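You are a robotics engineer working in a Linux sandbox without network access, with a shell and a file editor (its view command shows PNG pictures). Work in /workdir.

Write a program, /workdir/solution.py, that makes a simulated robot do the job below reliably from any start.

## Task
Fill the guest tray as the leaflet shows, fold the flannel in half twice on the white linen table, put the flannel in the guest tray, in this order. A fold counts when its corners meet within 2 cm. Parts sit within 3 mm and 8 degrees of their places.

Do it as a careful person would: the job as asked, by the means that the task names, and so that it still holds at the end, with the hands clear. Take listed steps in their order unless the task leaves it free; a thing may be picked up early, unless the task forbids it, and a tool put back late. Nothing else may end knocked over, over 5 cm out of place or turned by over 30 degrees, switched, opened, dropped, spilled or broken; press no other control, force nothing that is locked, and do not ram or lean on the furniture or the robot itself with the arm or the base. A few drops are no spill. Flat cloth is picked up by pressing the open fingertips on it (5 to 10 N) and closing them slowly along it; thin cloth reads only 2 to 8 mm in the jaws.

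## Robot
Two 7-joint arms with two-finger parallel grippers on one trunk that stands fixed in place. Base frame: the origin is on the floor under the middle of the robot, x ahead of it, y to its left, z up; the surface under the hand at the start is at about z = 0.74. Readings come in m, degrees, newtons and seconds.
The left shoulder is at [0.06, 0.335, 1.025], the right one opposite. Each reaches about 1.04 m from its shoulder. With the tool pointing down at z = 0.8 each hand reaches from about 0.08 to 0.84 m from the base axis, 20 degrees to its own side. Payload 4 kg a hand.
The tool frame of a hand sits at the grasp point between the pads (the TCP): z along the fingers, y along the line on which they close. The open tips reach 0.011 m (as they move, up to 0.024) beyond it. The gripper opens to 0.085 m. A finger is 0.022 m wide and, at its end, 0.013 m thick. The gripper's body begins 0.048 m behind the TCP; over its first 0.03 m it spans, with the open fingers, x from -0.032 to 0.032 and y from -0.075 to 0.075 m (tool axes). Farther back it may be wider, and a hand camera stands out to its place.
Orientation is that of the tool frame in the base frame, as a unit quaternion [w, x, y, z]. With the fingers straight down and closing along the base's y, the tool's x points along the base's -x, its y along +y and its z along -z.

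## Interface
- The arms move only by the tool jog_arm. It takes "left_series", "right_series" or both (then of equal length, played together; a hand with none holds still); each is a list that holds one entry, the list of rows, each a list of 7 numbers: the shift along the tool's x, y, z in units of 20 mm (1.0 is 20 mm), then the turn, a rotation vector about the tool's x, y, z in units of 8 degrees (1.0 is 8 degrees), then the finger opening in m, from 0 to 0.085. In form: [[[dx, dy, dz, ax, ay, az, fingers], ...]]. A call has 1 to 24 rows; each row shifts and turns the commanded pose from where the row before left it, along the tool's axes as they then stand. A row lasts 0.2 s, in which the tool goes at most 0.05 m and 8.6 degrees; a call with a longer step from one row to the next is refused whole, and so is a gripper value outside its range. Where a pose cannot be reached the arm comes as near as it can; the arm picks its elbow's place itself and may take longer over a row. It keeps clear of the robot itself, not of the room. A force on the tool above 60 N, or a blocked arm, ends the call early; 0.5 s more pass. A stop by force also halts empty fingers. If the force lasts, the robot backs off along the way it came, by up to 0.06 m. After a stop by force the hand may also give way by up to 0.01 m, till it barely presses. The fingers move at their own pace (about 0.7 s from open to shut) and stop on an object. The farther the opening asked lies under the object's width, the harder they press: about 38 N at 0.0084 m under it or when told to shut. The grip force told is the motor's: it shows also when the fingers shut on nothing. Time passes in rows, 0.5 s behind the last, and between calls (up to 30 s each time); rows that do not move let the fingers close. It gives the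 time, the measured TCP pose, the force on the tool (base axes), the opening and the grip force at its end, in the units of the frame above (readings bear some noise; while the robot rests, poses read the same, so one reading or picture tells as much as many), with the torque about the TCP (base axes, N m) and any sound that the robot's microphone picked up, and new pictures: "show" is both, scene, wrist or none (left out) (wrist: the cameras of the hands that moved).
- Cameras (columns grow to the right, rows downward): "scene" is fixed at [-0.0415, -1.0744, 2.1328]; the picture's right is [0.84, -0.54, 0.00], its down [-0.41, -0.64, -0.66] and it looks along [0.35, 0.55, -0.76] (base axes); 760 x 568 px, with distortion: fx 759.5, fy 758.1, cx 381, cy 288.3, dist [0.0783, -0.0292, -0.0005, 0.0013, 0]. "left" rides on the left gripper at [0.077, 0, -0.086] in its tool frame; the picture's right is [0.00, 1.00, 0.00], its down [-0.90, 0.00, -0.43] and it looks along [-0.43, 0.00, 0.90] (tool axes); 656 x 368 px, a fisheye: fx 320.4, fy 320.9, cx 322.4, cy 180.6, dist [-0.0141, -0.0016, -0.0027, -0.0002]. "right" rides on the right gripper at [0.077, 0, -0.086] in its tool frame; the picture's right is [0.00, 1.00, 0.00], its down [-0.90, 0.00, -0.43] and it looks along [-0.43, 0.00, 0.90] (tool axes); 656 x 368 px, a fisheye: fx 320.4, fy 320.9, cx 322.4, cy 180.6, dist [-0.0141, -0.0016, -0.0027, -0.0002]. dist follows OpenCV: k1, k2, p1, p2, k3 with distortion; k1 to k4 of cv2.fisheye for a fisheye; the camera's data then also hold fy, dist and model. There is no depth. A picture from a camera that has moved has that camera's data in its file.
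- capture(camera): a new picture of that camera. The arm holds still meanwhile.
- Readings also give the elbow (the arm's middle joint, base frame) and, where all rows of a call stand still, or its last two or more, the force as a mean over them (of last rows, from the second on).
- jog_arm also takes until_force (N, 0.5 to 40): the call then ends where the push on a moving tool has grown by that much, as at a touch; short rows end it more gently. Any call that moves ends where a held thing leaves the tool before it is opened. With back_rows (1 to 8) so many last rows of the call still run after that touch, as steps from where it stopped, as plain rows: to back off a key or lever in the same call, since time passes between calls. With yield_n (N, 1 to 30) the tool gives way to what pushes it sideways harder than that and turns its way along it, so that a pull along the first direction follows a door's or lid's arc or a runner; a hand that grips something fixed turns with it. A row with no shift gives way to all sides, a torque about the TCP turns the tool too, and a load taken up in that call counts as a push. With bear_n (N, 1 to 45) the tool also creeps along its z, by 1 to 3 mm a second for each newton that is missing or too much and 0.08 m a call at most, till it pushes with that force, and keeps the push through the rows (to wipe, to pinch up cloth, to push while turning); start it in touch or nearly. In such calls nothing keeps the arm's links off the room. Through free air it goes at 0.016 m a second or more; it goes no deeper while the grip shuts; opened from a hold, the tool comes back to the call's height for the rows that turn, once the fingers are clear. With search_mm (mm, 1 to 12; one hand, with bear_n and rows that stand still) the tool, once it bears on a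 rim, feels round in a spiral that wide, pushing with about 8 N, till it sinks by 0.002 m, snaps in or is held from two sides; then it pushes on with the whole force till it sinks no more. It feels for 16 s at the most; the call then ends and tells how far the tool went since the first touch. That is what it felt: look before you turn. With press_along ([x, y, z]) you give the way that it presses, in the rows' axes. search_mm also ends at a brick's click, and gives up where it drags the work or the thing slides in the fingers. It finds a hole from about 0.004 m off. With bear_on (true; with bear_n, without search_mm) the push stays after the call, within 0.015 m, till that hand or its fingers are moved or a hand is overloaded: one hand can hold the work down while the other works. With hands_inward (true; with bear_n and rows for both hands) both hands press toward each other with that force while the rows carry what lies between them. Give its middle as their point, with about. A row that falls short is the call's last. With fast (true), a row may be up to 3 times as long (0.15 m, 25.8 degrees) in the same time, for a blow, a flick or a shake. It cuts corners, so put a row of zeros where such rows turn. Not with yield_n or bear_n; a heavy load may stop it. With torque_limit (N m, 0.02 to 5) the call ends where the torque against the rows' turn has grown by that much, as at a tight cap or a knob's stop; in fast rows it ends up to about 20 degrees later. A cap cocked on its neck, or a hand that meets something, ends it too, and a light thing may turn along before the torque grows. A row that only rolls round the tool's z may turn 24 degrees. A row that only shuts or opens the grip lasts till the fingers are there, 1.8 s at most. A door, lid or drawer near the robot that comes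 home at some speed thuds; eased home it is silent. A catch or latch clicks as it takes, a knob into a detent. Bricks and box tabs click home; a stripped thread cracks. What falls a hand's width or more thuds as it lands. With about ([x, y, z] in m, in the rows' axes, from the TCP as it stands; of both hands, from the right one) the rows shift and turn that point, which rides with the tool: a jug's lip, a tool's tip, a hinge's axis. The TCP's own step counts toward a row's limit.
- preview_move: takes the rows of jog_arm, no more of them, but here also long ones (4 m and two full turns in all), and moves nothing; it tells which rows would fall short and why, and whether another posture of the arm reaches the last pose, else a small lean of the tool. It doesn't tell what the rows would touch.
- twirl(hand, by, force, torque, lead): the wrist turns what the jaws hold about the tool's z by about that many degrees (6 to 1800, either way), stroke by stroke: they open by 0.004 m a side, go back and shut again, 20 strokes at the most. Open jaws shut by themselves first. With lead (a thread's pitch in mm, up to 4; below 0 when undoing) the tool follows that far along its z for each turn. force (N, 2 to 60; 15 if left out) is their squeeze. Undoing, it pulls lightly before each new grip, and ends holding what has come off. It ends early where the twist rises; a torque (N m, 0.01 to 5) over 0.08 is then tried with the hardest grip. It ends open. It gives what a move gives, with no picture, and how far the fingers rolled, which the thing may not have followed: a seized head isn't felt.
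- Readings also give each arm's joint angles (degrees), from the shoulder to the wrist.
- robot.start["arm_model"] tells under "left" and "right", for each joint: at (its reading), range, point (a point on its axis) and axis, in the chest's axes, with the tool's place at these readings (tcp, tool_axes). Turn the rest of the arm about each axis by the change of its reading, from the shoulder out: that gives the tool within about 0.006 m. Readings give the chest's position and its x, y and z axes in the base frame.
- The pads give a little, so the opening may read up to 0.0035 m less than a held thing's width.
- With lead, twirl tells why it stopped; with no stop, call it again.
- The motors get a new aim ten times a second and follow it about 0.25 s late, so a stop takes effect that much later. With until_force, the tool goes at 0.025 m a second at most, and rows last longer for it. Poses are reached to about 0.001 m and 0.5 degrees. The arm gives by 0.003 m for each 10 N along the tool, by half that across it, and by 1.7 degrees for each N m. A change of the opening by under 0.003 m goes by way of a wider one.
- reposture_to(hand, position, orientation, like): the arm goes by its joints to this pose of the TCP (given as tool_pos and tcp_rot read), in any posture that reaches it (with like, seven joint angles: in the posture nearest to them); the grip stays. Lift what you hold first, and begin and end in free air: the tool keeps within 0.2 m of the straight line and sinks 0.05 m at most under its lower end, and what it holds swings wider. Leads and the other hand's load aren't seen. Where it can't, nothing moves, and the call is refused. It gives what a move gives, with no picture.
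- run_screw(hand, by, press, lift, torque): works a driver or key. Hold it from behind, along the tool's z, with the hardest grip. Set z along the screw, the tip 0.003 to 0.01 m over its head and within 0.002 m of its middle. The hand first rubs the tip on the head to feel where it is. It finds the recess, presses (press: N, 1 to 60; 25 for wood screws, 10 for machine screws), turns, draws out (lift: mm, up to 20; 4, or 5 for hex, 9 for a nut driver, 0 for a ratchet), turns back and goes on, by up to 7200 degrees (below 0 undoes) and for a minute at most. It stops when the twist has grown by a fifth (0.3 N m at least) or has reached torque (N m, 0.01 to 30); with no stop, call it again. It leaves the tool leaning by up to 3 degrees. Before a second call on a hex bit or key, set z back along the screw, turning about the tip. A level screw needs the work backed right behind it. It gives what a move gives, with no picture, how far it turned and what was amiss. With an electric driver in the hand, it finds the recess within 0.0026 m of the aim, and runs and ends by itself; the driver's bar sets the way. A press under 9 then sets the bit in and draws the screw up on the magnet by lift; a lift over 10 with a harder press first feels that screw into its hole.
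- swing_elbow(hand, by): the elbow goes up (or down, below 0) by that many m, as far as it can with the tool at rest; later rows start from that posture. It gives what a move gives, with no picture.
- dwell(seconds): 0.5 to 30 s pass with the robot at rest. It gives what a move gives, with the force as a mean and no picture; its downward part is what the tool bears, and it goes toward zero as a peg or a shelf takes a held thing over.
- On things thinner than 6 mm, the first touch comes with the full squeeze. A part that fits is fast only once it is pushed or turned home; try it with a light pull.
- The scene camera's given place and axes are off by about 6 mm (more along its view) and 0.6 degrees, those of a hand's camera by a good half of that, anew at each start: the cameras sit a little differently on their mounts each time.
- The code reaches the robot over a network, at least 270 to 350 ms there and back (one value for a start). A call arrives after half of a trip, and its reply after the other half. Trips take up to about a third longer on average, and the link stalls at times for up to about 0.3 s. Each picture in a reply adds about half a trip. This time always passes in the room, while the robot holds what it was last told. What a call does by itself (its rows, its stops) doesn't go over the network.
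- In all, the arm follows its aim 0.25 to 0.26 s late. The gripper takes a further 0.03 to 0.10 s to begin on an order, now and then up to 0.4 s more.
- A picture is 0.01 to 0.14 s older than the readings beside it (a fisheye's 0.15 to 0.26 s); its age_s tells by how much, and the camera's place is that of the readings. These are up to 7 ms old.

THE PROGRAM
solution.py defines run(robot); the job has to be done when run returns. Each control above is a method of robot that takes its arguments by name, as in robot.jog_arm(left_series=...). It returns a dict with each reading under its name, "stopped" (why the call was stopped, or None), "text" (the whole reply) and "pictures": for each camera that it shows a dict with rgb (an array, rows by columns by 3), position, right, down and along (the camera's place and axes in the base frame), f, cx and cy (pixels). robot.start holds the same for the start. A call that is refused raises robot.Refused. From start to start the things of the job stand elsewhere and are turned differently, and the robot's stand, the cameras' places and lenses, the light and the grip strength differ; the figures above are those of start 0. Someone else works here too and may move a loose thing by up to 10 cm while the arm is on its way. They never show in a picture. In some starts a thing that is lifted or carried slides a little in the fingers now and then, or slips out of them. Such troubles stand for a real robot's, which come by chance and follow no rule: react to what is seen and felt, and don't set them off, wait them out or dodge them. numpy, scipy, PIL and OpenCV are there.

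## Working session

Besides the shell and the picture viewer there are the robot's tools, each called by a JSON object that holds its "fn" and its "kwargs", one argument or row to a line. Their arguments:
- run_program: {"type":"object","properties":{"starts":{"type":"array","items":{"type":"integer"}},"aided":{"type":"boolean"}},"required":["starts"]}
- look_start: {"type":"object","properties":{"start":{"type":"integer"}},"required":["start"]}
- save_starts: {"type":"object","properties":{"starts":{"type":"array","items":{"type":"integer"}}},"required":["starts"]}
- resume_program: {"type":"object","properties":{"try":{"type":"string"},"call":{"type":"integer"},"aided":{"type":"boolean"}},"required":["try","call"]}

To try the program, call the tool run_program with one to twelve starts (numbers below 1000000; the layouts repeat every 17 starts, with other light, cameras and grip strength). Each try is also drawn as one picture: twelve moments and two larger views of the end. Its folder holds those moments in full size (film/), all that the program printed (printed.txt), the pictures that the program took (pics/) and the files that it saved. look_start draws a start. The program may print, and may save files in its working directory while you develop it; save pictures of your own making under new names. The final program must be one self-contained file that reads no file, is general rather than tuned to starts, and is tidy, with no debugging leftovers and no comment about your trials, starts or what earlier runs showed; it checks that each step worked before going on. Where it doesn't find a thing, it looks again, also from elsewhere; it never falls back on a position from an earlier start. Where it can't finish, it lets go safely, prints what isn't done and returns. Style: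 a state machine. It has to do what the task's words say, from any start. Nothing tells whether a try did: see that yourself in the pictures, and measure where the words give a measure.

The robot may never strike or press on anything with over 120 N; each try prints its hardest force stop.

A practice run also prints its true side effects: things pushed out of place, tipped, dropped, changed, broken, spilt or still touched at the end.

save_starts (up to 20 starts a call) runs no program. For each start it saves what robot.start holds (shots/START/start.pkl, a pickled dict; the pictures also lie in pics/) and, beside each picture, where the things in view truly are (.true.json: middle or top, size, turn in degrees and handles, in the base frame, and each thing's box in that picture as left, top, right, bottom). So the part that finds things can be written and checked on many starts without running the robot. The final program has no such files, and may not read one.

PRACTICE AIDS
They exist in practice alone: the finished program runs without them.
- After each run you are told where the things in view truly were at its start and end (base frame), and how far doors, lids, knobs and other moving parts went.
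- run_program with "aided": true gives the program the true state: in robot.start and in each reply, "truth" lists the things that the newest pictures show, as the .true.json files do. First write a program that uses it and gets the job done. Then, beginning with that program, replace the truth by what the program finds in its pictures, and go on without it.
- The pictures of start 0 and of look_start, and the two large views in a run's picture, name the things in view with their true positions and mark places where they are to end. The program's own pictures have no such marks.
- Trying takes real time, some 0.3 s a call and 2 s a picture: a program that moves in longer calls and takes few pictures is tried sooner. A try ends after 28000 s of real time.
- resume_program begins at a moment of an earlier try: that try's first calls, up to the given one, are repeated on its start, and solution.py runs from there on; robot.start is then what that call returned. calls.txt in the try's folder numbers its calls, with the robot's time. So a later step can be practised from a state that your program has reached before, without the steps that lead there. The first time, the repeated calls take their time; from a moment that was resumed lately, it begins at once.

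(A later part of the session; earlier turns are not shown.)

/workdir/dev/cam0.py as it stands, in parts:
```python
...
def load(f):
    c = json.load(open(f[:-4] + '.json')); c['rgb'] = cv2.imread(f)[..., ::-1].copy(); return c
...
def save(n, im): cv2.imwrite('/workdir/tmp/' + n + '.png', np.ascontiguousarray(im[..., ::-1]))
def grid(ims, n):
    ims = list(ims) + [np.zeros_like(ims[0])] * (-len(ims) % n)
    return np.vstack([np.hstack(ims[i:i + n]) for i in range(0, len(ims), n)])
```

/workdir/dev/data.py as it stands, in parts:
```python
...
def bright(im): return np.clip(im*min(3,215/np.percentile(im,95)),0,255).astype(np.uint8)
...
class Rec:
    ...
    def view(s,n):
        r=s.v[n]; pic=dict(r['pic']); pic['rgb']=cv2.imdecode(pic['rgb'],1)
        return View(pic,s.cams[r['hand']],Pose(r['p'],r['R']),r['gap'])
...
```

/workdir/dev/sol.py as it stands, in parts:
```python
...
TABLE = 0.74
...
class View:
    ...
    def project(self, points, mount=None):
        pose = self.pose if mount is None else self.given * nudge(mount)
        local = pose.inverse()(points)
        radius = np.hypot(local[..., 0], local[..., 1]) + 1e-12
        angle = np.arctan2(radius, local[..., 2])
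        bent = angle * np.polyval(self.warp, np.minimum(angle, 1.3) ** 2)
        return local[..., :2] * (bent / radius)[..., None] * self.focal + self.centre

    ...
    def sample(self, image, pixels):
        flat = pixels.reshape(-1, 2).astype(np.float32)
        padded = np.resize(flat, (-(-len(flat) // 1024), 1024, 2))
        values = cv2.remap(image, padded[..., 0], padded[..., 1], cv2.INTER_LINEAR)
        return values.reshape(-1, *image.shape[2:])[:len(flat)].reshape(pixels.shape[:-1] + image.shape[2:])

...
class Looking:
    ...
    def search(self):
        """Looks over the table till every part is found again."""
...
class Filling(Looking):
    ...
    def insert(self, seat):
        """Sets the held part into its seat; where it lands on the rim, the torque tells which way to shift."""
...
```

```bash
cd /workdir; cat dev/p9_flannel.py; cat dev/brief.sh dev/stage_show.py dev/data.py
```

```text
# Ways for one hand with the flannel: the fingertips' distance from where the way is counted, their height
# and the opening.  The first counts from the table's edge, the second from the tray's wall.
ONTO_TABLE = ((-0.035, 0.065, 0), (0.02, 0.034, 0), (0.165, 0.024, 0), (0.36, 0.018, 0),
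              (0.36, 0.018, 0.024), (0.4, 0.026, 0.035), (0.4, 0.08, 0.035))
INTO_TRAY = ((-0.025, 0.125, 0), (0.01, 0.11, 0), (0.04, 0.085, 0), (0.065, 0.055, 0), (0.1, 0.04, 0), (0.132, 0.036, 0),
             (0.132, 0.036, 0.035), (0.142, 0.036, 0.05), (0.16, 0.052, 0.06), (0.16, 0.11, 0.06))
# The second fold's way, counted from the end of the strip that stays.
ONTO_END = ((-0.221, 0.036, 0), (-0.19, 0.074, 0), (-0.133, 0.089, 0), (-0.067, 0.076, 0), (-0.027, 0.044, 0))
OFF_END = ((0.015, 0.022, 0), (0.015, 0.022, 0.024), (0.015, 0.022, 0.024), (0.022, 0.022, 0.036),
           (0.06, 0.028, 0.036), (0.06, 0.072, 0.036))
HANGING, HANGING_OPEN = 0.21, 0.36    # from these heights of the fingertips it hangs free, folded and unfolded
CAUGHT = 0.0012               # shut fingers that stand wider than this have flannel between them


class Folding(Looking):
    """The steps that spread the flannel, fold it and put it into the tray."""

    quad, folds, spreads = None, 0, 0

    def look_down(self, target, distance):
        """A view from as straight over the target as either hand gets."""
        def price(option):
            hand, turn, slant = option
            return strain(hand, pose(*option)) + abs(turn) / 200 + slant / 10 - SIDE[hand] * target[1]

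        def pose(hand, turn, slant):
            return gaze(target, azimuth(target - shoulder(hand)) + turn, distance, slant)

        best = min(product(SIDE, range(-60, 61, 30), (0, 10, 20, 30)), key=price)
        self.park(OTHER[best[0]])
        return self.look_from({best[0]: pose(*best)})

    def look_across(self, target):
        """A view from each side of the target."""
        goals = {}
        for hand, side in SIDE.items():
            options = {(turn, slant): gaze(target - 0.03 * heading((turn - 90) * side), (turn - 90) * side, 0.4, slant)
                       for turn in (0, 15, 30, 45) for slant in (20, 30, 40, 50)}
            goals[hand] = options[min(options, key=lambda key: strain(hand, options[key]) + sum(key) / 40)]
        return self.look_from(goals)

    def see_flannel(self):
        """Looks at the flannel, and again if it lay off the middle of the pictures."""
        scene = self.scene
        for _ in range(3):
            target = on_table(scene.flannel.mean(0))
            views = self.look_down(target, 0.28) if self.folds == 2 else self.look_across(target)
            if not scene.find_flannel(views, LAYER * (2 if self.folds else 1)):
                raise Setback("the flannel is not where it was")
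            if np.linalg.norm(scene.flannel.mean(0) - target[:2]) < (0.025 if self.folds == 2 else 0.05):
                break

    def assess(self):
        self.see_flannel()
        self.quad = quad = Quad(self.scene.flannel)
        if self.folds == 0:
            flat = np.all(np.abs(quad.sides - FLANNEL + 0.004) < 0.011) and quad.raggedness < 0.012
            return State.FOLD_ONCE if flat else State.SPREAD
        return State.FOLD_AGAIN if self.folds == 1 else State.STOW

    # With two hands ----------------------------------------------------------

    def pinch(self, hand, way, force):
        """Presses the open fingertips on the flannel and closes them slowly along the way."""
        arms, (first, opening) = self.arms, way[0]
        arms.touch(hand, first.raised(TABLE - 0.02 - first((0, 0, tip_reach(0.0)))[2]), 2.5)
        tool = arms.tool(hand)
        arms.move({hand: [(tool, opening)] + [(pose.raised(tool.p[2] - first.p[2]), gap) for pose, gap in way]},
                  still=3, bear_n=force, press_along=(-tool.R[2]).tolist())
        if arms.gap(hand) < CAUGHT:
            raise Setback("the fingers did not catch the flannel")

    def pinch_hem(self, corners, pinch, far=False):
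        """Takes the flannel's near or far side by its corners, one in each hand."""
        across, clutter = unit(corners["left"] - corners["right"]), self.scene.clutter()
        ahead, turned = -leftward(across), -1 if far else 1
        spots = {hand: hem_spot(self.scene.flannel, corner, -SIDE[hand] * across, turned * ahead)
                 for hand, corner in corners.items()}
        width, ways = np.linalg.norm(spots["left"] - spots["right"]), {}
        for hand, spot in spots.items():
            middle = spot + turned * (pinch.bite - pinch.opening / 2) * ahead
            tilt = hem_stance(hand, middle, 0.0, azimuth(ahead), width, clutter, [0]).tilt
            ways[hand] = pinching(pinch, spot, azimuth(turned * ahead), -90 * SIDE[hand] * turned, tilt)
        self.arms.travel({hand: way[0][0].raised(0.06) for hand, way in ways.items()}, opening=pinch.opening)
        self.arms.move({hand: [way[0][0].raised(0.03)] for hand, way in ways.items()})
        for hand, way in ways.items():
            self.pinch(hand, way, pinch.force)
        return azimuth(ahead)

    def carry_hem(self, way, inward=0.0, **options):
        """Moves the held hem along waypoints: its middle, height, width and perhaps the opening."""
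        clutter, across = self.scene.clutter(), heading(inward + 90)[:2]
        self.arms.move({hand: [(hem_stance(hand, middle + side * width / 2 * across, height, inward, width, clutter).tool,
                                *(opening or [0.0])) for middle, height, width, *opening in way]
                        for hand, side in SIDE.items()}, **options)

    def drop_hem(self, middle, height, width, inward=0.0):
        """Opens the fingers a little and lets them go on, so that the hem rolls out flat."""
        ahead = heading(inward)[:2]
        self.carry_hem([(middle, height, width, 0.016)], inward, still=1)
        self.carry_hem([(middle + on * ahead, height + up, width, 0.03) for on, up in
                        ((0.007, 0), (0.045, 0.006), (0.045, 0.05))], inward, step=0.01)

    def fingertips(self, hand):
        return self.arms.tool(hand)((0, 0, tip_reach(0.0)))

    def held_hem(self):
        """The middle and the width of the held hem."""
        right, left = self.fingertips("right")[:2], self.fingertips("left")[:2]
        return (right + left) / 2, np.linalg.norm(left - right)

    def work_site(self):
        """The y at which to spread the flannel: beside the tray, where the hands get to most easily."""
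        scene, clutter, width = self.scene, self.scene.clutter(), FLANNEL - 2 * HEM_INSET
        tray = scene.tray(TRAY_BODY)
        beside = tray[tray[:, 0] < scene.edge + 0.38, 1]

        def price(y):
            end = np.array([scene.edge + 0.25, y - np.sign(y) * FLANNEL / 2])
            return (sum(hem_stance(hand, (scene.edge + x, y + side * width / 2), 0.015, 0, width, clutter).price
                        for hand, side in SIDE.items() for x in (0.05, 0.2, 0.34))
                    + 2 * self.plan_fold(end, end + [0, np.sign(y) * FLANNEL])[0])

        return min((limit + side * (FLANNEL / 2 + gap) for limit, side in ((beside.max(), 1), (beside.min(), -1))
                    for gap in (0.05, 0.07, 0.09, 0.11)), key=price)

    def draw_hem(self, inward):
        """Lifts the pinched hem, hangs the flannel in front of the table and draws it over the edge."""
        arms, edge = self.arms, self.scene.edge
        self.folds = 0
        middle, width = self.held_hem()
        self.carry_hem([(middle, 0.03, width), (middle - [0.02, 0], 0.1, width)], inward, step=0.02)
        high, low = np.array([edge + 0.03, middle[1]]), np.array([edge - 0.035, self.work_site()])
        self.scene.flannel = np.array([low + [0.2, 0]])
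        self.carry_hem([((middle + high) / 2, 0.22, width), (high, HANGING_OPEN, width),
                        (low + [0.03, 0], HANGING_OPEN, width), (low, 0.3, width)], step=0.03)
        wide = FLANNEL - 2 * HEM_INSET + 0.006
        arms.follow({hand: [arms.tool(hand).shifted((0, side * (wide - width) / 2, 0))] for hand, side in SIDE.items()},
                    step=0.003, until_force=2)
        width = self.held_hem()[1] - 0.006
        self.carry_hem([(low + [x, 0], height, width) for x, height in
                        ((0, 0.065), (0.055, 0.034), (0.2, 0.024), (0.335, 0.016))], step=0.025)
        self.drop_hem(low + [0.335, 0], 0.016, width)

    def spread(self):
        """Lays the flannel out flat, by the side that looks most like a hem."""
        doubled = self.spreads and cv2.contourArea(self.scene.flannel.astype(np.float32)) < 0.75 * FLANNEL ** 2
        self.draw_hem(self.pinch_hem(nearest_hem(self.scene.flannel), PLEAT if doubled else HEM))
        self.spreads += 1
        return State.ASSESS

    def unfold(self):
        """Opens the flannel up again, by the far side of its top layer."""
        far_right, far_left = self.quad.corners[2:]
        self.draw_hem(self.pinch_hem({"left": far_left, "right": far_right}, PLEAT, far=True))
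        return State.ASSESS

    def fold_once(self):
        """Lays the near hem onto the far one."""
        near_left, near_right, far_right, far_left = self.quad.corners
        self.pinch_hem({"left": near_left, "right": near_right}, HEM)
        near, far = (near_left + near_right) / 2, (far_left + far_right) / 2
        width, inward = self.held_hem()[1], azimuth(leftward(far_right - far_left))
        self.carry_hem([(near + share * (far - near), height, width) for share, height in
                        ((0.114, 0.034), (0.26, 0.074), (0.49, 0.089), (0.74, 0.074), (0.88, 0.039))], inward, step=0.02)
        end = far - 0.002 * heading(inward)[:2]
        self.carry_hem([(end, 0.016, width)], inward, step=0.01)
        self.drop_hem(end, 0.016, width, inward)
        self.folds = 1
        return State.ASSESS

    # With one hand -----------------------------------------------------------

    def pinch_alone(self, hand, way, force):
        self.park(OTHER[hand])
        self.arms.travel({hand: way[0][0].raised(0.07)}, opening=way[0][1])
        self.arms.move({hand: [way[0][0].raised(0.035)]})
        self.pinch(hand, way, force)

    def draw_down(self, hand, way, hanging):
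        """Lifts the flannel till it hangs free, takes it to the start of a way and draws it along that."""
        arms, tool = self.arms, self.arms.tool(hand)
        high = tool.raised(TABLE + hanging - self.fingertips(hand)[2])
        arms.move({hand: [high]}, step=0.02)
        arms.move({hand: arms.way_to(hand, way[0][0], high.p[2])}, step=0.025, still=3)
        arms.move({hand: way[1:]}, step=0.012)

    def draw_out(self, hand):
        """Hangs what one hand holds of the flannel in front of the table and draws it over the edge."""
        brink, clutter = np.array([self.scene.edge, self.work_site()]), self.scene.clutter()
        _, way = min((trailing_way(hand, ONTO_TABLE, brink, 0, -90 * SIDE[hand], tilt, clutter) for tilt in (0, 20, 40)),
                     key=first_of)
        self.scene.flannel, self.folds = np.array([brink + [0.2, 0]]), 0
        self.draw_down(hand, way, HANGING_OPEN)

    def fetch(self):
        """Brings the flannel to the work site with one hand, from where two hands cannot take it."""
        middle, clutter = self.scene.flannel.mean(0), self.scene.clutter()
        ways = [(hand, tilt, pinching(PLEAT, middle - PLEAT.bite * heading(inward)[:2], inward, 90, tilt))
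                for hand, inward, tilt in product(SIDE, range(0, 360, 45), (0, 20, 40))]
        hand, _, way = min(ways, key=lambda option: option[1] / 20 + way_price(option[0], option[2], clutter))
        self.pinch_alone(hand, [(pose.raised(0.02), opening) for pose, opening in way], PLEAT.force)
        self.draw_out(hand)
        self.spreads = 1
        return State.ASSESS

    def plan_fold(self, start, end):
        """The price, hand and ways for laying the strip's end at `start` onto that at `end`."""
        clutter, towards, options = self.scene.clutter(), azimuth(end - start), []
        for hand, facing, tilt in product(SIDE, (90, -90), (0, 15)):
            ways = [pinching(END, start, towards, facing, tilt)] + [drawing(way, end, towards, 0, facing, tilt)
                                                                    for way in (ONTO_END, OFF_END)]
            options.append((tilt / 15 + way_price(hand, ways[0], clutter) + way_price(hand, ways[2], clutter), hand, ways))
        return min(options, key=first_of)

    def strip_ends(self):
        """The middles of the outline's side next to the tray and of the opposite one."""
        corners = self.quad.corners
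        return sorted((corners[[0, 3]].mean(0), corners[[1, 2]].mean(0)), key=lambda end: abs(end[1] - self.scene.tray.p[1]))

    def fold_again(self):
        """Lays the strip's end that is next to the tray onto its other end."""
        start, end = self.strip_ends()
        _, hand, (pinch, over, off) = self.plan_fold(start, end)
        self.pinch_alone(hand, pinch, END.force)
        self.arms.move({hand: over}, step=0.02)
        self.arms.move({hand: off[:1]}, step=0.01)
        self.arms.move({hand: off[1:]}, step=0.01)
        self.scene.flannel, self.folds = np.array([end + (start - end) / 4]), 2
        return State.ASSESS

    def plan_stow(self):
        """The price, hand and ways for taking the flannel by its crease and drawing it into the tray."""
        scene, clutter, (crease, ends) = self.scene, self.scene.clutter(), self.strip_ends()
        options = []
        for hand, facing, tilt, side in product(SIDE, (90, -90), (0, 10, 20, 30), (1, -1)):
            pinch = pinching(BACK, crease, azimuth(ends - crease), facing, tilt)
            price, way = trailing_way(hand, INTO_TRAY, scene.tray(COMPARTMENT - [0, side * WALL, 0])[:2],
                                      scene.tray.yaw + 90 * side, -facing, tilt, clutter)
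            passage = sweep(hand, pinch[-1][0].raised(HANGING), way[0][0].raised(HANGING - INTO_TRAY[0][1]))
            price += way_price(hand, pinch, clutter) + max(strain(hand, tool) for tool in passage)
            options.append((price + tilt / 20 + len(passage) / 10, hand, pinch, way))
        return min(options, key=first_of)

    def stow(self):
        """Lifts the folded flannel by its crease and draws it over the tray's wall into the compartment."""
        _, hand, pinch, way = self.plan_stow()
        self.pinch_alone(hand, pinch, BACK.force)
        self.draw_down(hand, way, HANGING)
        return State.INSPECT

    def inspect(self):
        self.look_down(self.scene.tray(COMPARTMENT), 0.28)
        return State.DONE


class Job(Filling, Folding):
    """The state machine: each state is a method that gives the next state or raises a Setback."""

    def __init__(self, robot):
        super().__init__(robot)
        self.setbacks = Counter()

    def run(self, state=State.SURVEY):
        while state is not State.DONE:
            try:
                state = getattr(self, state.name.lower())()
            except Setback as setback:
                state = self.recover(state, setback)

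    def recover(self, state, setback):
        print(f"{state.name}: {setback}")
        self.setbacks[state] += 1
        if self.setbacks[state] > 3:
            return State.DONE
        if state is State.PLACE and self.holding():
            self.put_back()
        for hand in SIDE:
            if self.arms.tool(hand).p[2] < CRUISE - 0.02:
                self.arms.follow({hand: [self.arms.tool(hand).raised(0.004)]})
                self.arms.grip(hand, min(WIDE, self.arms.gap(hand) + 0.02))
                self.arms.follow({hand: [self.arms.tool(hand).raised(0.12)]})
        if state in (State.SPREAD, State.FOLD_ONCE, State.FOLD_AGAIN, State.STOW, State.UNFOLD):
            return State.ASSESS
        return State.SEARCH if state in (State.PICK, State.PLACE, State.CHOOSE, State.SEARCH) else State.DONE


def run(robot):
    Job(robot).run()
r=$1; shift
for s in "$@"; do echo -n "== $s: "; grep "quad\|pinch \|variant\|SETBACK\|FETCH\|UNFOLD\|sweep\|Error\|Setback" runs/${r}_start$s/log.txt | awk '{ if ($2=="pinch") printf "%s%s ", substr($3,1,1), $5; else if ($2=="quad") {gsub(/[\[\]]/,""); if ($3==0) printf "q0(a%s r%.0f) ", $17, $15; else printf "q%s(%.0f %.0f %.0f %.0f r%.0f) ", $3,$6,$7,$8,$9,$15} else if ($2=="sweep") printf "\n%s\n",$0; else if ($2=="UNFOLD"||$2=="FETCH") printf "\n  %s ",$2; else printf "%s %s %s %s %s %s | ", $2,$3,$4,$5,$6,$7 }'; echo; done
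import sys; sys.path.insert(0,'/workdir/dev')
from data import *
N=240; ims=[]
for st in sys.argv[2:]:
    R=Rec(sys.argv[1],st); row=[]; k=0
    for n,r in enumerate(R.v):
        if 'target' not in r: continue
        v=R.view(n); t=r['target']; half=.15 if r['state']=='top1' else .1
        a=np.linspace(half,-half,N); A,B=np.meshgrid(a,a,indexing='ij')
        if r['state']=='hang':
            P=np.dstack([t[0]+(-B if k==0 else -B),np.full_like(A,t[1]-.012),t[2]+A]); k+=1
        else: P=np.dstack([t[0]+A,t[1]+B,np.full_like(A,t[2])])
        im=v.sample(bright(v.rgb),v.project(P)).astype(np.float32)
        im=np.clip(im+2.0*(im-cv2.GaussianBlur(im,(0,0),4)),0,255).astype(np.uint8)
        cv2.putText(im,f'{st} {r["state"]}',(3,14),0,.45,(255,0,255),1); cv2.line(im,(5,N-5),(5+int(.02/2/half*N),N-5),(255,0,0),2); row.append(im)
    ims+=row+[np.zeros((N,N,3),np.uint8)]*(-len(row)%8)
save('a',grid(ims,8))
import sys,glob,pickle,time; sys.path.insert(0,'/workdir/dev')
from cam0 import truth, save, grid
from sol import *
NAMES={'green bottle':'small lotion bottle','blue bottle':'small conditioner bottle','orange bottle':'small shampoo bottle','jar':'cotton pad jar','lid':'jar lid','tumbler':'rinsing tumbler','dish':'guest soap dish','soap':'guest soap'}
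def views(i, run='02[12]', cams=None):
    log=pickle.load(open(glob.glob(f'/workdir/runs/{run}_start{i}/views.pkl')[0],'rb'))
    cams=cams or {h:Camera() for h in SIDE}
    return {(e['tag'],e['hand'][0]):View(e['pic'],cams[e['hand']],Pose(e['p'],e['R']),e['gap']) for e in log},cams
def true_tray(i):
    t=truth(i%17)['guest tray']; return upright(t['centre'],t['yaw']+90)
def true_part(i,name):
    t=truth(i%17)[NAMES[name]]; return upright(t['centre'],t['yaw'])
def bright(im): return np.clip(im*min(3,215/np.percentile(im,95)),0,255).astype(np.uint8)
def calibrated(i):
    p,R,cs=pickle.load(open('/workdir/tmp/calib.pkl','rb'))[i]; cams={h:Camera() for h in SIDE}
    for h in cams: cams[h].mount,cams[h].white=cs[h]
    return views(i,cams=cams)[0],cams,Pose(p,R)
def overlay(v,edges,pose,half=40,zoom=3,centre=None,reach=3,others=()):
    c=v.project(pose(edges[0].points.mean(0)) if centre is None else centre)
    im=cv2.resize(cv2.getRectSubPix(bright(v.rgb),(2*half,2*half),tuple(map(float,c))),None,fx=zoom,fy=zoom,interpolation=cv2.INTER_CUBIC)
    f=edge_points(v,edges,pose,v.silhouette(others,3),reach)
    if f:
        to=lambda q:tuple(np.round((q-c+half)*zoom-.5).astype(int).tolist())
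        for q,a,ok in zip(v.project(pose(f[0])),f[2],f[3]):
            cv2.circle(im,to(q),1,(255,0,0),-1)
            if ok: cv2.circle(im,to(a),0,(0,255,0),-1)
    return im
class Rec:
    def __init__(s,run,start):
        s.dir=sorted(glob.glob(f'/workdir/runs/{run}*_start{start}'))[-1]; d=pickle.load(open(s.dir+'/rec.pkl','rb')); s.d=d; s.v=d['views']; s.edge=d['edge']
        s.cams={h:Camera() for h in SIDE}
        for h in SIDE: s.cams[h].mount,s.cams[h].white=d['cams'][h]
    def view(s,n):
        r=s.v[n]; pic=dict(r['pic']); pic['rgb']=cv2.imdecode(pic['rgb'],1)
        return View(pic,s.cams[r['hand']],Pose(r['p'],r['R']),r['gap'])
    def scene(s,n):
        r=s.v[n]; S=Scene(); S.edge=s.edge; S.tray=r['tray'] and Pose(*r['tray'])
        for k,p in r['poses'].items(): S.parts[k].pose=p and Pose(*p)
        return S
def draw(v,sets,reach=3,text=''):
    im=bright(v.rgb).copy()
    for edges,pose,others in sets:
        f=edge_points(v,edges,pose,v.silhouette(others,3),reach)
        if f:
            for q,a,ok in zip(v.project(pose(f[0])),f[2],f[3]):
                cv2.circle(im,tuple(np.round(q).astype(int).tolist()),1,(0,255,0) if ok and np.linalg.norm(a-q)<1.3 else (255,0,0),-1)
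    cv2.putText(im,text,(3,14),0,.5,(255,0,255),1); return im
def recal(R):
    for h in SIDE:
        vs=[R.view(n) for n in range(11) if R.v[n]['hand']==h]
        m=fit(vs,TRAY_EDGES,Pose(*R.v[12]['tray']),TURNING+[0,0,.002,0,0,0],(6,4,3,2,2),calibrate=True)
    return R
```

```bash
cd /workdir; sh dev/brief.sh 043 0 5 8 10 12 14; python3 dev/stage_show.py 043 0 5 8 10 12 14; python3 -c "import mujoco" ; nproc; ls runs/043_start0 runs/043_start0/film
```

```text
== 0: q0(a0.45 r18) r6.9 l4.8 q0(a0.97 r10) l3.4 r2.8 q1(268 130 262 127 r4) l9.3 q2(151 136 174 134 r9) l12.5 q2(150 136 168 137 r10) 
  UNFOLD l8.7 r7.9 q0(a0.60 r12) r3.1 l4.1 q0(a0.97 r6) l5.9 r3.5 q1(266 129 263 128 r3) l7.6 q2(140 138 163 132 r5) l8.9 q2(138 135 161 136 r7) 
  UNFOLD l3.5 r0.0 SETBACK the fingers did not catch | q2(138 131 167 135 r9) r10.9 
== 5: q0(a0.44 r18) r3.4 l3.2 q0(a0.96 r8) l2.6 r3.3 q1(265 131 261 130 r3) l11.8 q2(145 139 151 138 r6) 
 216.7 sweep 7.0(7.5): arm 28 z 5.1 8.0(7.7): arm 24 z 5.2 9.0(8.8): arm -6 z 5.8 10.0(9.6): arm -5 z 6.1
l16.9 q2(144 136 152 140 r8) 
  UNFOLD l7.5 r0.1 SETBACK the fingers did not catch | q2(146 135 148 133 r8) r13.2 
== 8: q0(a0.45 r22) r2.8 l6.9 q0(a0.96 r7) l2.9 r2.4 q1(268 126 263 131 r4) l4.4 q2(139 140 162 130 r4) 
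 204.7 sweep 7.0(7.5): arm 27 z 5.2 8.0(7.7): arm 16 z 5.5 9.0(8.6): arm 2 z 6.1 10.0(9.8): arm -14 z 6.3
l9.1 q2(136 138 159 132 r6) 
  UNFOLD l4.0 r3.9 q0(a0.47 r21) r2.7 l2.6 q0(a0.96 r7) l2.3 r3.4 q1(267 129 259 129 r9) l6.9 q2(137 130 143 136 r3) l8.4 q2(134 136 142 133 r3) 
  UNFOLD l4.8 r0.2 SETBACK the fingers did not catch | q2(132 129 146 139 r8) r8.8 
== 10: q0(a0.43 r20) r3.5 l3.9 SETBACK stopped in row 4 (left | q0(a0.45 r20) r3.7 l6.7 q0(a0.95 r11) r2.6 l3.8 q0(a0.98 r4) l3.4 r6.3 q1(267 131 262 133 r3) l11.9 q2(148 138 152 137 r6) 
 282.4 sweep 7.0(7.5): arm 27 z 5.1 8.0(7.9): arm 16 z 5.5 9.0(8.6): arm 1 z 5.7 10.0(9.8): arm -14 z 6.4
l17.7 q2(147 138 151 139 r5) 
  UNFOLD l4.4 r5.0 q0(a0.70 r25) r4.6 l4.0 SETBACK stopped in row 5 (left | q0(a0.70 r23) r3.3 l6.8 q0(a0.98 r5) l5.7 r3.4 q1(269 129 265 129 r5) l4.3 q2(134 134 145 141 r6) l9.5 q2(131 133 143 143 r7) 
  UNFOLD l0.0 SETBACK the fingers did not catch | q2(132 134 143 144 r7) l10.0 
== 12: q0(a0.44 r24) r3.6 l4.0 q0(a0.96 r7) l3.5 r4.1 q1(269 132 263 128 r5) l8.4 q2(146 144 155 130 r10) 
 203.9 sweep 7.0(7.6): arm 18 z 5.1 8.0(7.6): arm 13 z 5.2 9.0(8.7): arm -0 z 5.8 10.0(9.8): arm -23 z 6.4
l17.6 q2(146 141 155 136 r14) 
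  UNFOLD l8.2 r0.3 SETBACK the fingers did not catch | q2(148 136 155 138 r19) l18.4 
== 14: q0(a0.46 r23) r2.8 l2.5 q0(a0.97 r5) l3.6 r2.9 q1(268 129 264 131 r4) l9.7 q2(145 139 155 137 r6) l15.9 q2(147 135 152 139 r8) 
  UNFOLD l7.7 r0.1 SETBACK the fingers did not catch | q2(148 135 155 135 r11) l9.6 
2
runs/043_start0:
calls.txt
film
film.png
log.txt
pics
printed.txt
rec.pkl
solution.py
texts.txt

runs/043_start0/film:
00_0s.png
01_28s.png
02_67s.png
03_87s.png
04_116s.png
05_144s.png
06_186s.png
07_222s.png
08_280s.png
09_330s.png
10_410s.png
11_461s.png
```

View /workdir/tmp/a.png

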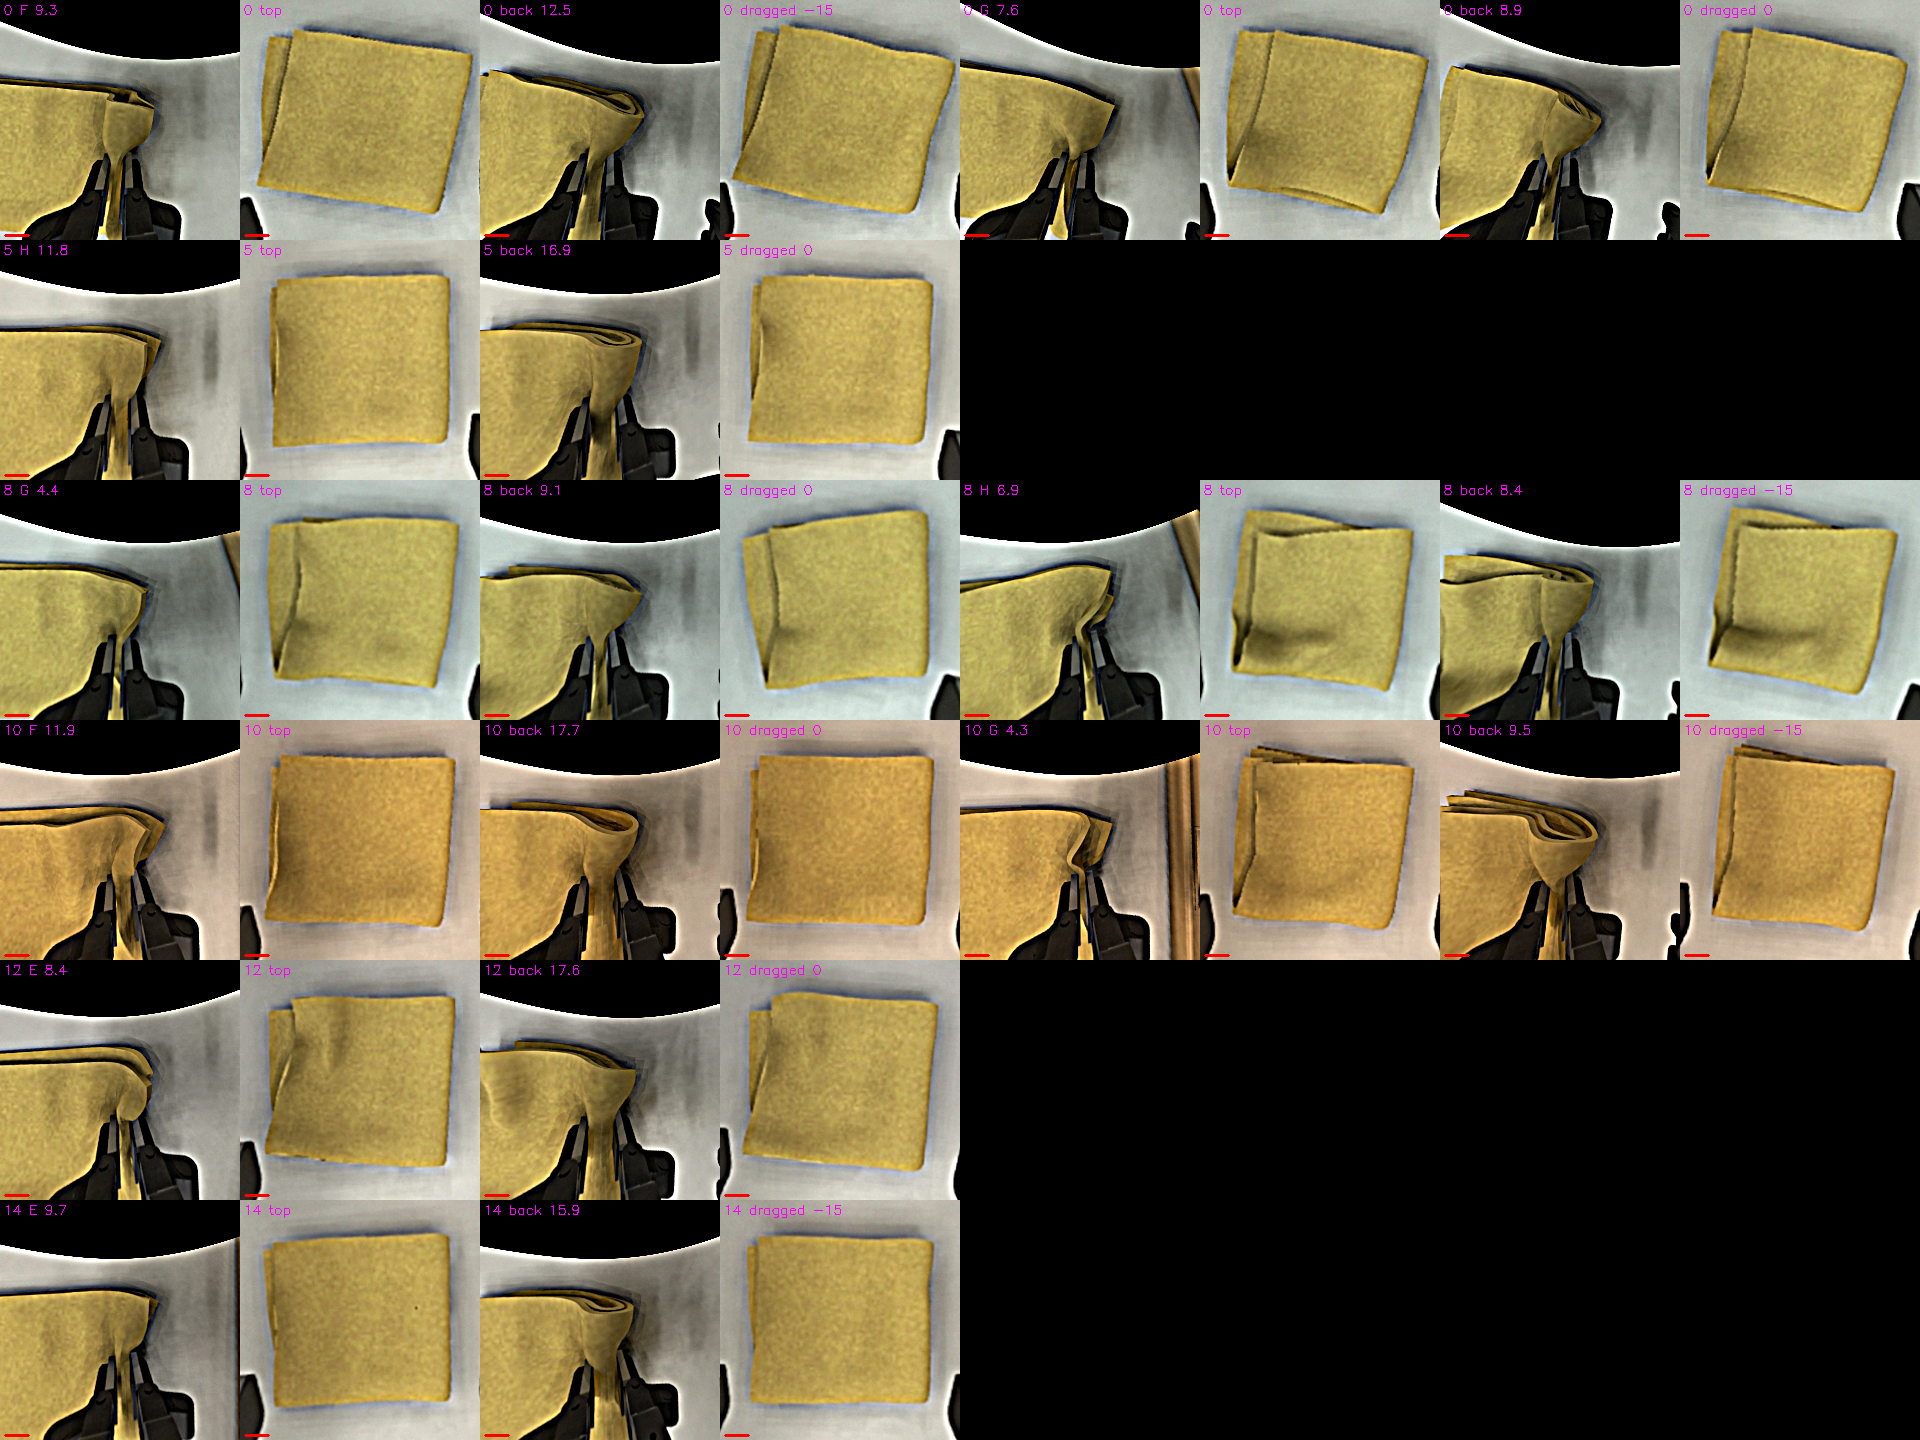

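```bash
cd /workdir; cat > tmp/t20.py <<'EOF'
import sys; sys.path.insert(0,'/workdir/dev')
from data import *
ims=[]
for st in (0,5):
    R=Rec('043',st)
    for n,r in enumerate(R.v): print(st,n,r['hand'],r['state'],r['folds'],r['call'],end=' | ')
    print()
    idx=[n for n,r in enumerate(R.v) if r['state']=='top'][0]
    t=R.v[idx]['target']
    for n,z in ((idx-5,.003),(idx-3,.006),(idx-2,.006),(idx,.013)):
        v=R.view(n); N=450
        a=np.linspace(.225,-.225,N); A,B=np.meshgrid(a,a,indexing='ij')
        P=np.dstack([t[0]-.05+A,t[1]-.05+B,np.full_like(A,TABLE+z)])
        im=v.sample(bright(v.rgb),v.project(P)).copy()
        for k in range(25,N,50): im[k,::3]=(255,0,0); im[::3,k]=(255,0,0)
        ims.append(im)
save('a',grid(ims,4))
EOF
python3 tmp/t20.py; grep -i "flannel" shots/0/pics/000_scene.true.json | head -3; python3 -c "
import json;d=json.load(open('/workdir/shots/0/pics/000_scene.true.json'));print([x for x in (d if isinstance(d,list) else d.get('things',d)) if 'lannel' in str(x)])"
```

```text
0 0 right survey 0 1 | 0 1 left survey 0 1 | 0 2 right survey 0 2 | 0 3 left survey 0 2 | 0 4 right survey 0 3 | 0 5 left survey 0 4 | 0 6 left survey 0 5 | 0 7 left survey 0 10 | 0 8 right survey 0 12 | 0 9 right survey 0 13 | 0 10 right survey 0 14 | 0 11 left assess 0 16 | 0 12 right assess 0 16 | 0 13 left assess 0 30 | 0 14 right assess 0 30 | 0 15 left assess 1 41 | 0 16 right assess 1 41 | 0 17 left assess 1 42 | 0 18 right assess 1 42 | 0 19 left F 9.3 1 48 | 0 20 left assess 2 52 | 0 21 left top 2 53 | 0 22 left back 12.5 2 58 | 0 23 left dragged -15 2 61 | 0 24 left assess 0 76 | 0 25 right assess 0 76 | 0 26 left assess 0 77 | 0 27 right assess 0 77 | 0 28 left assess 0 91 | 0 29 right assess 0 91 | 0 30 left assess 1 102 | 0 31 right assess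 1 102 | 0 32 left assess 1 103 | 0 33 right assess 1 103 | 0 34 left G 7.6 1 109 | 0 35 left assess 2 113 | 0 36 left top 2 114 | 0 37 left back 8.9 2 119 | 0 38 left dragged 0 2 122 | 0 39 left assess 2 137 | 0 40 right inspect 2 147 | 
5 0 right survey 0 1 | 5 1 left survey 0 1 | 5 2 right survey 0 2 | 5 3 left survey 0 2 | 5 4 right survey 0 3 | 5 5 left survey 0 4 | 5 6 left survey 0 5 | 5 7 left survey 0 12 | 5 8 right survey 0 14 | 5 9 right survey 0 15 | 5 10 right survey 0 16 | 5 11 left assess 0 17 | 5 12 right assess 0 17 | 5 13 left assess 0 31 | 5 14 right assess 0 31 | 5 15 left assess 1 42 | 5 16 right assess 1 42 | 5 17 left assess 1 43 | 5 18 right assess 1 43 | 5 19 left H 11.8 1 49 | 5 20 left assess 2 53 | 5 21 left top 2 54 | 5 22 left back 16.9 2 69 | 5 23 left dragged 0 2 72 | 5 24 left assess 2 87 | 5 25 right inspect 2 97 | 
{"time_s": 0.0, "things": [{"name": "guest tray", "centre": [0.603, -0.04, 0.754], "size": [0.2, 0.36, 0.028], "yaw": -71.0, "tilt": 0, "foot_top_z": [0.74, 0.768], "box": [329, 229, 453, 350]}, {"name": "guest soap dish", "centre": [0.428, -0.256, 0.753], "size": [0.086, 0.056, 0.026], "yaw": -95.0, "tilt": 0, "foot_top_z": [0.74, 0.766], "box": [342, 355, 380, 398]}, {"name": "guest soap", "centre": [0.385, -0.364, 0.751], "size": [0.056, 0.036, 0.022], "yaw": -47.0, "tilt": 0, "foot_top_z": [0.74, 0.762], "box": [356, 412, 385, 434]}, {"name": "rinsing tumbler", "centre": [0.707, -0.283, 0.783], "size": [0.057, 0.056, 0.085], "yaw": -47.0, "tilt": 0, "foot_top_z": [0.74, 0.825], "box": [459, 301, 487, 342]}, {"name": "cotton pad jar", "centre": [0.825, -0.258, 0.763], "size": [0.048, 0.048, 0.046], "yaw": 97.0, "tilt": 0, "foot_top_z": [0.74, 0.786], "box": [494, 286, 517, 314]}, {"name": "jar lid", "centre": [0.529, -0.511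, 0.755], "size": [0.05, 0.05, 0.03], "yaw": -13.0, "tilt": 0, "foot_top_z": [0.74, 0.77], "box": [456, 431, 481, 455]}, {"name": "small shampoo bottle", "centre": [0.563, -0.401, 0.78], "size": [0.028, 0.028, 0.08], "yaw": -155.0, "tilt": 0, "foot_top_z": [0.74, 0.82], "box": [443, 375, 459, 405]}, {"name": "small conditioner bottle", "centre": [0.699, -0.464, 0.78], "size": [0.028, 0.028, 0.08], "yaw": 71.0, "tilt": 0, "foot_top_z": [0.74, 0.82], "box": [512, 368, 529, 398]}, {"name": "small lotion bottle", "centre": [0.456, -0.4, 0.78], "size": [0.028, 0.028, 0.08], "yaw": 4.0, "tilt": 0, "foot_top_z": [0.74, 0.82], "box": [401, 398, 416, 428]}, {"name": "flannel", "centre": [0.632, 0.219, 0.758], "corners": [[0.527, 0.318, 0.76], [0.559, 0.087, 0.743], [0.753, 0.196, 0.749], [0.641, 0.295, 0.769]], "top_z": 0.796, "box": [280, 188, 347, 260]}, {"name": "white linen table", "top": [0.685, 0.05, 0.74], "size": [1.38, 0.7], "yaw": 90.0}, {"name": "guest tray", "top": [0.527, -0.065, 0.746], "size": [0.188, 0.186], "yaw": -71.0}, {"name": "guest tray leaflet", "centre": [0.929, 0.05, 0.873], "size": [0.42, 0.193, 0.265], "yaw": -90.0, "tilt": 0, "foot_top_z": [0.74, 1.005], "box": [402, 81, 549, 279]}]}
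[{'name': 'flannel', 'centre': [0.632, 0.219, 0.758], 'corners': [[0.527, 0.318, 0.76], [0.559, 0.087, 0.743], [0.753, 0.196, 0.749], [0.641, 0.295, 0.769]], 'top_z': 0.796, 'box': [280, 188, 347, 260]}]
```

View /workdir/tmp/a.png

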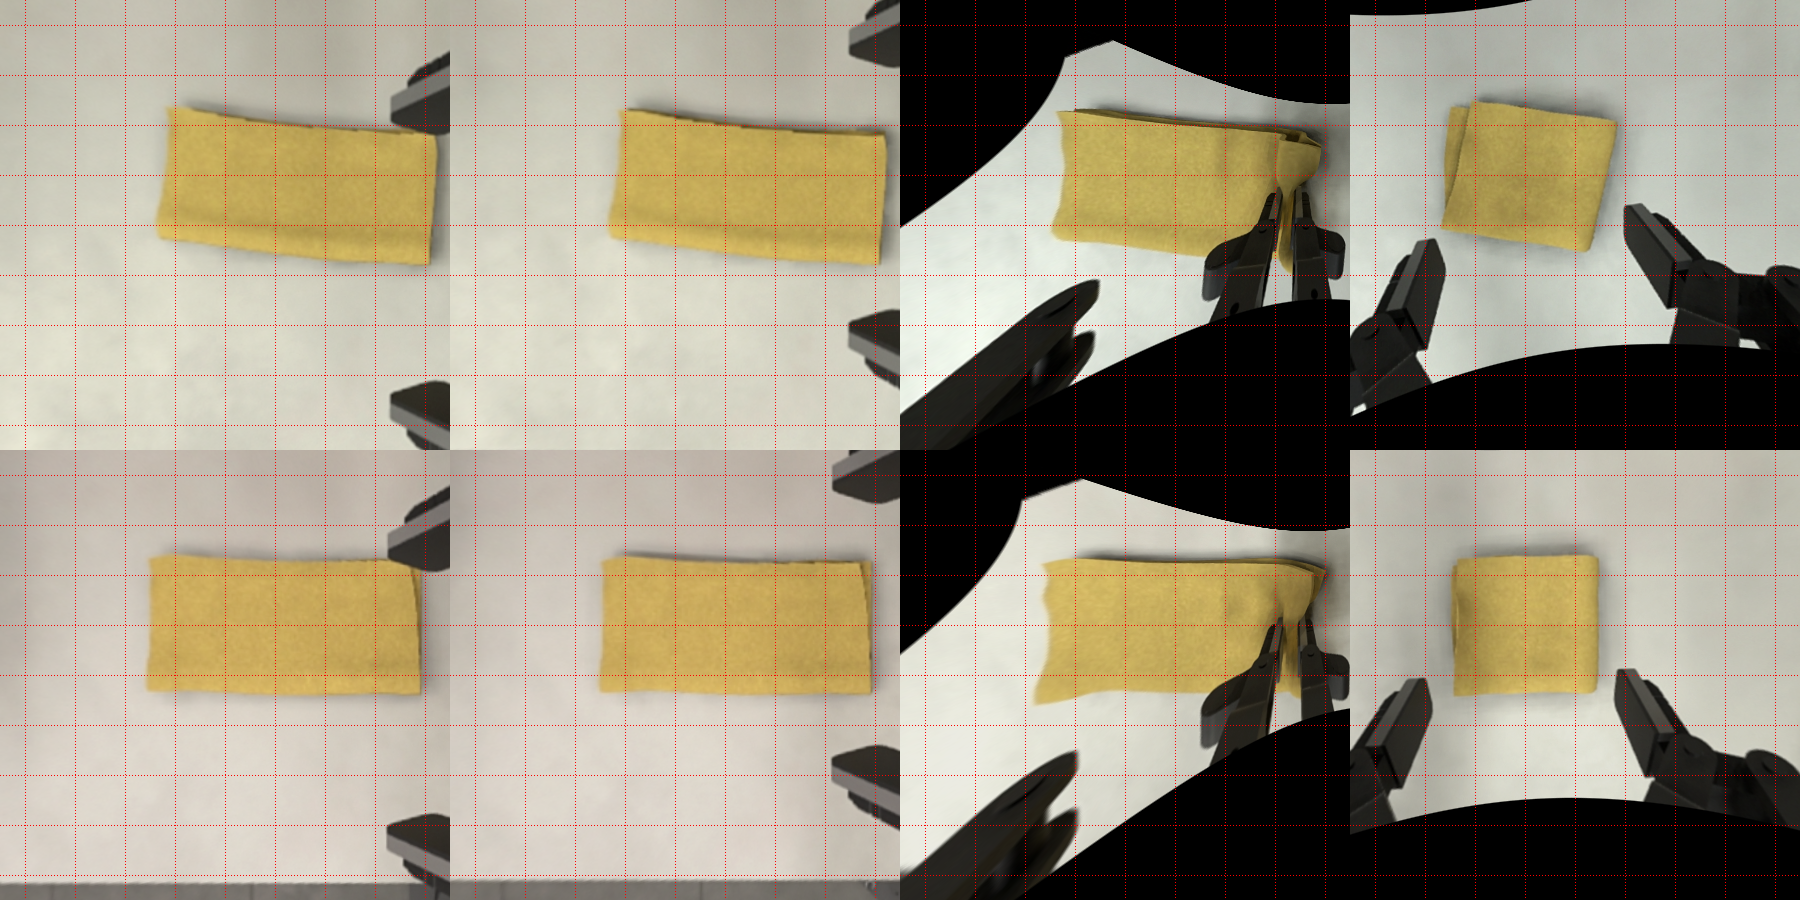

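```bash
cd /workdir; cat > tmp/t21.py <<'EOF'
import re,glob,sys,numpy as np
for f in sorted(glob.glob('/workdir/runs/04[013]_start*/log.txt')):
    prev=None
    for l in open(f):
        m=re.search(r'quad (\d) \[(.*?)\] \[(.*?)\] yaw (\S+)',l)
        if m:
            q=(int(m[1]),np.array(m[2].split(),float),np.array(m[3].split(),float),float(m[4]))
            if prev and q[0]==prev[0]+1:
                a=np.radians(prev[3]); ex=np.array([np.cos(a),np.sin(a)]); ey=np.array([-ex[1],ex[0]]); d=q[1]-prev[1]
                if q[0]==1: print(f[14:-8],'f1 far edge moved %.0f lateral %.0f dyaw %.1f'%(d@ex+q[2][[1,3]].mean()/2-prev[2][[1,3]].mean()/2,d@ey,q[3]-prev[3]),end=' ; ')
                else: print('f2 outer moved %.0f crease off-middle %.0f lateral %.0f dyaw %.1f'%(abs(d@ey)+q[2][[0,2]].mean()/2-prev[2][[0,2]].mean()/2,abs(d@ey)-q[2][[0,2]].mean()/2,d@ex,q[3]-prev[3]),q[2].round())
            prev=q
EOF
python3 tmp/t21.py
```

```text
041_start0 f1 far edge moved 6 lateral 2 dyaw -1.1 ; f2 outer moved 44 crease off-middle 35 lateral 5 dyaw -7.0 [136. 140. 145. 137.]
041_start10 f1 far edge moved 48 lateral -14 dyaw 14.3 ; f2 outer moved 58 crease off-middle 41 lateral -1 dyaw 3.9 [144. 148. 155. 149.]
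041_start11 f1 far edge moved 12 lateral 3 dyaw 0.4 ; f2 outer moved 49 crease off-middle 34 lateral 1 dyaw -2.8 [147. 140. 148. 137.]
041_start12 f1 far edge moved 9 lateral -2 dyaw -0.1 ; f2 outer moved 45 crease off-middle 23 lateral -2 dyaw -2.2 [144. 137. 164. 132.]
041_start14 f1 far edge moved 9 lateral -2 dyaw 1.5 ; f2 outer moved 52 crease off-middle 36 lateral 0 dyaw -1.3 [144. 136. 153. 140.]
041_start4 f1 far edge moved 18 lateral -6 dyaw 6.5 ; f2 outer moved 42 crease off-middle 21 lateral 3 dyaw -1.2 [146. 140. 164. 144.]
041_start5 f1 far edge moved 11 lateral -0 dyaw 1.9 ; f2 outer moved 46 crease off-middle 23 lateral 1 dyaw -4.7 [148. 137. 164. 129.]
041_start8 f1 far edge moved 9 lateral -0 dyaw 0.9 ; f2 outer moved 53 crease off-middle 36 lateral 2 dyaw -1.8 [146. 138. 152. 137.]
043_start0 f1 far edge moved 8 lateral -2 dyaw -1.3 ; f2 outer moved 77 crease off-middle 47 lateral 2 dyaw -2.7 [151. 136. 174. 134.]
043_start0 f1 far edge moved 7 lateral -0 dyaw -0.9 ; f2 outer moved 35 crease off-middle 15 lateral 5 dyaw 0.8 [140. 138. 163. 132.]
043_start10 f1 far edge moved 7 lateral 2 dyaw 1.5 ; f2 outer moved 69 crease off-middle 52 lateral 3 dyaw -6.9 [148. 138. 152. 137.]
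043_start10 f1 far edge moved 10 lateral 2 dyaw 0.2 ; f2 outer moved 31 crease off-middle 25 lateral -4 dyaw -7.1 [134. 134. 145. 141.]
043_start12 f1 far edge moved 11 lateral -4 dyaw 1.7 ; f2 outer moved 46 crease off-middle 29 lateral -1 dyaw -3.4 [146. 144. 155. 130.]
043_start14 f1 far edge moved 10 lateral -1 dyaw 1.6 ; f2 outer moved 55 crease off-middle 38 lateral 2 dyaw 1.1 [145. 139. 155. 137.]
043_start5 f1 far edge moved 6 lateral 4 dyaw 0.0 ; f2 outer moved 56 crease off-middle 39 lateral 4 dyaw -0.4 [145. 139. 151. 138.]
043_start8 f1 far edge moved 9 lateral -3 dyaw 0.5 ; f2 outer moved 37 crease off-middle 19 lateral 3 dyaw 0.1 [139. 140. 162. 130.]
043_start8 f1 far edge moved 11 lateral 3 dyaw 1.4 ; f2 outer moved 50 crease off-middle 41 lateral -1 dyaw -12.9 [137. 130. 143. 136.]
```

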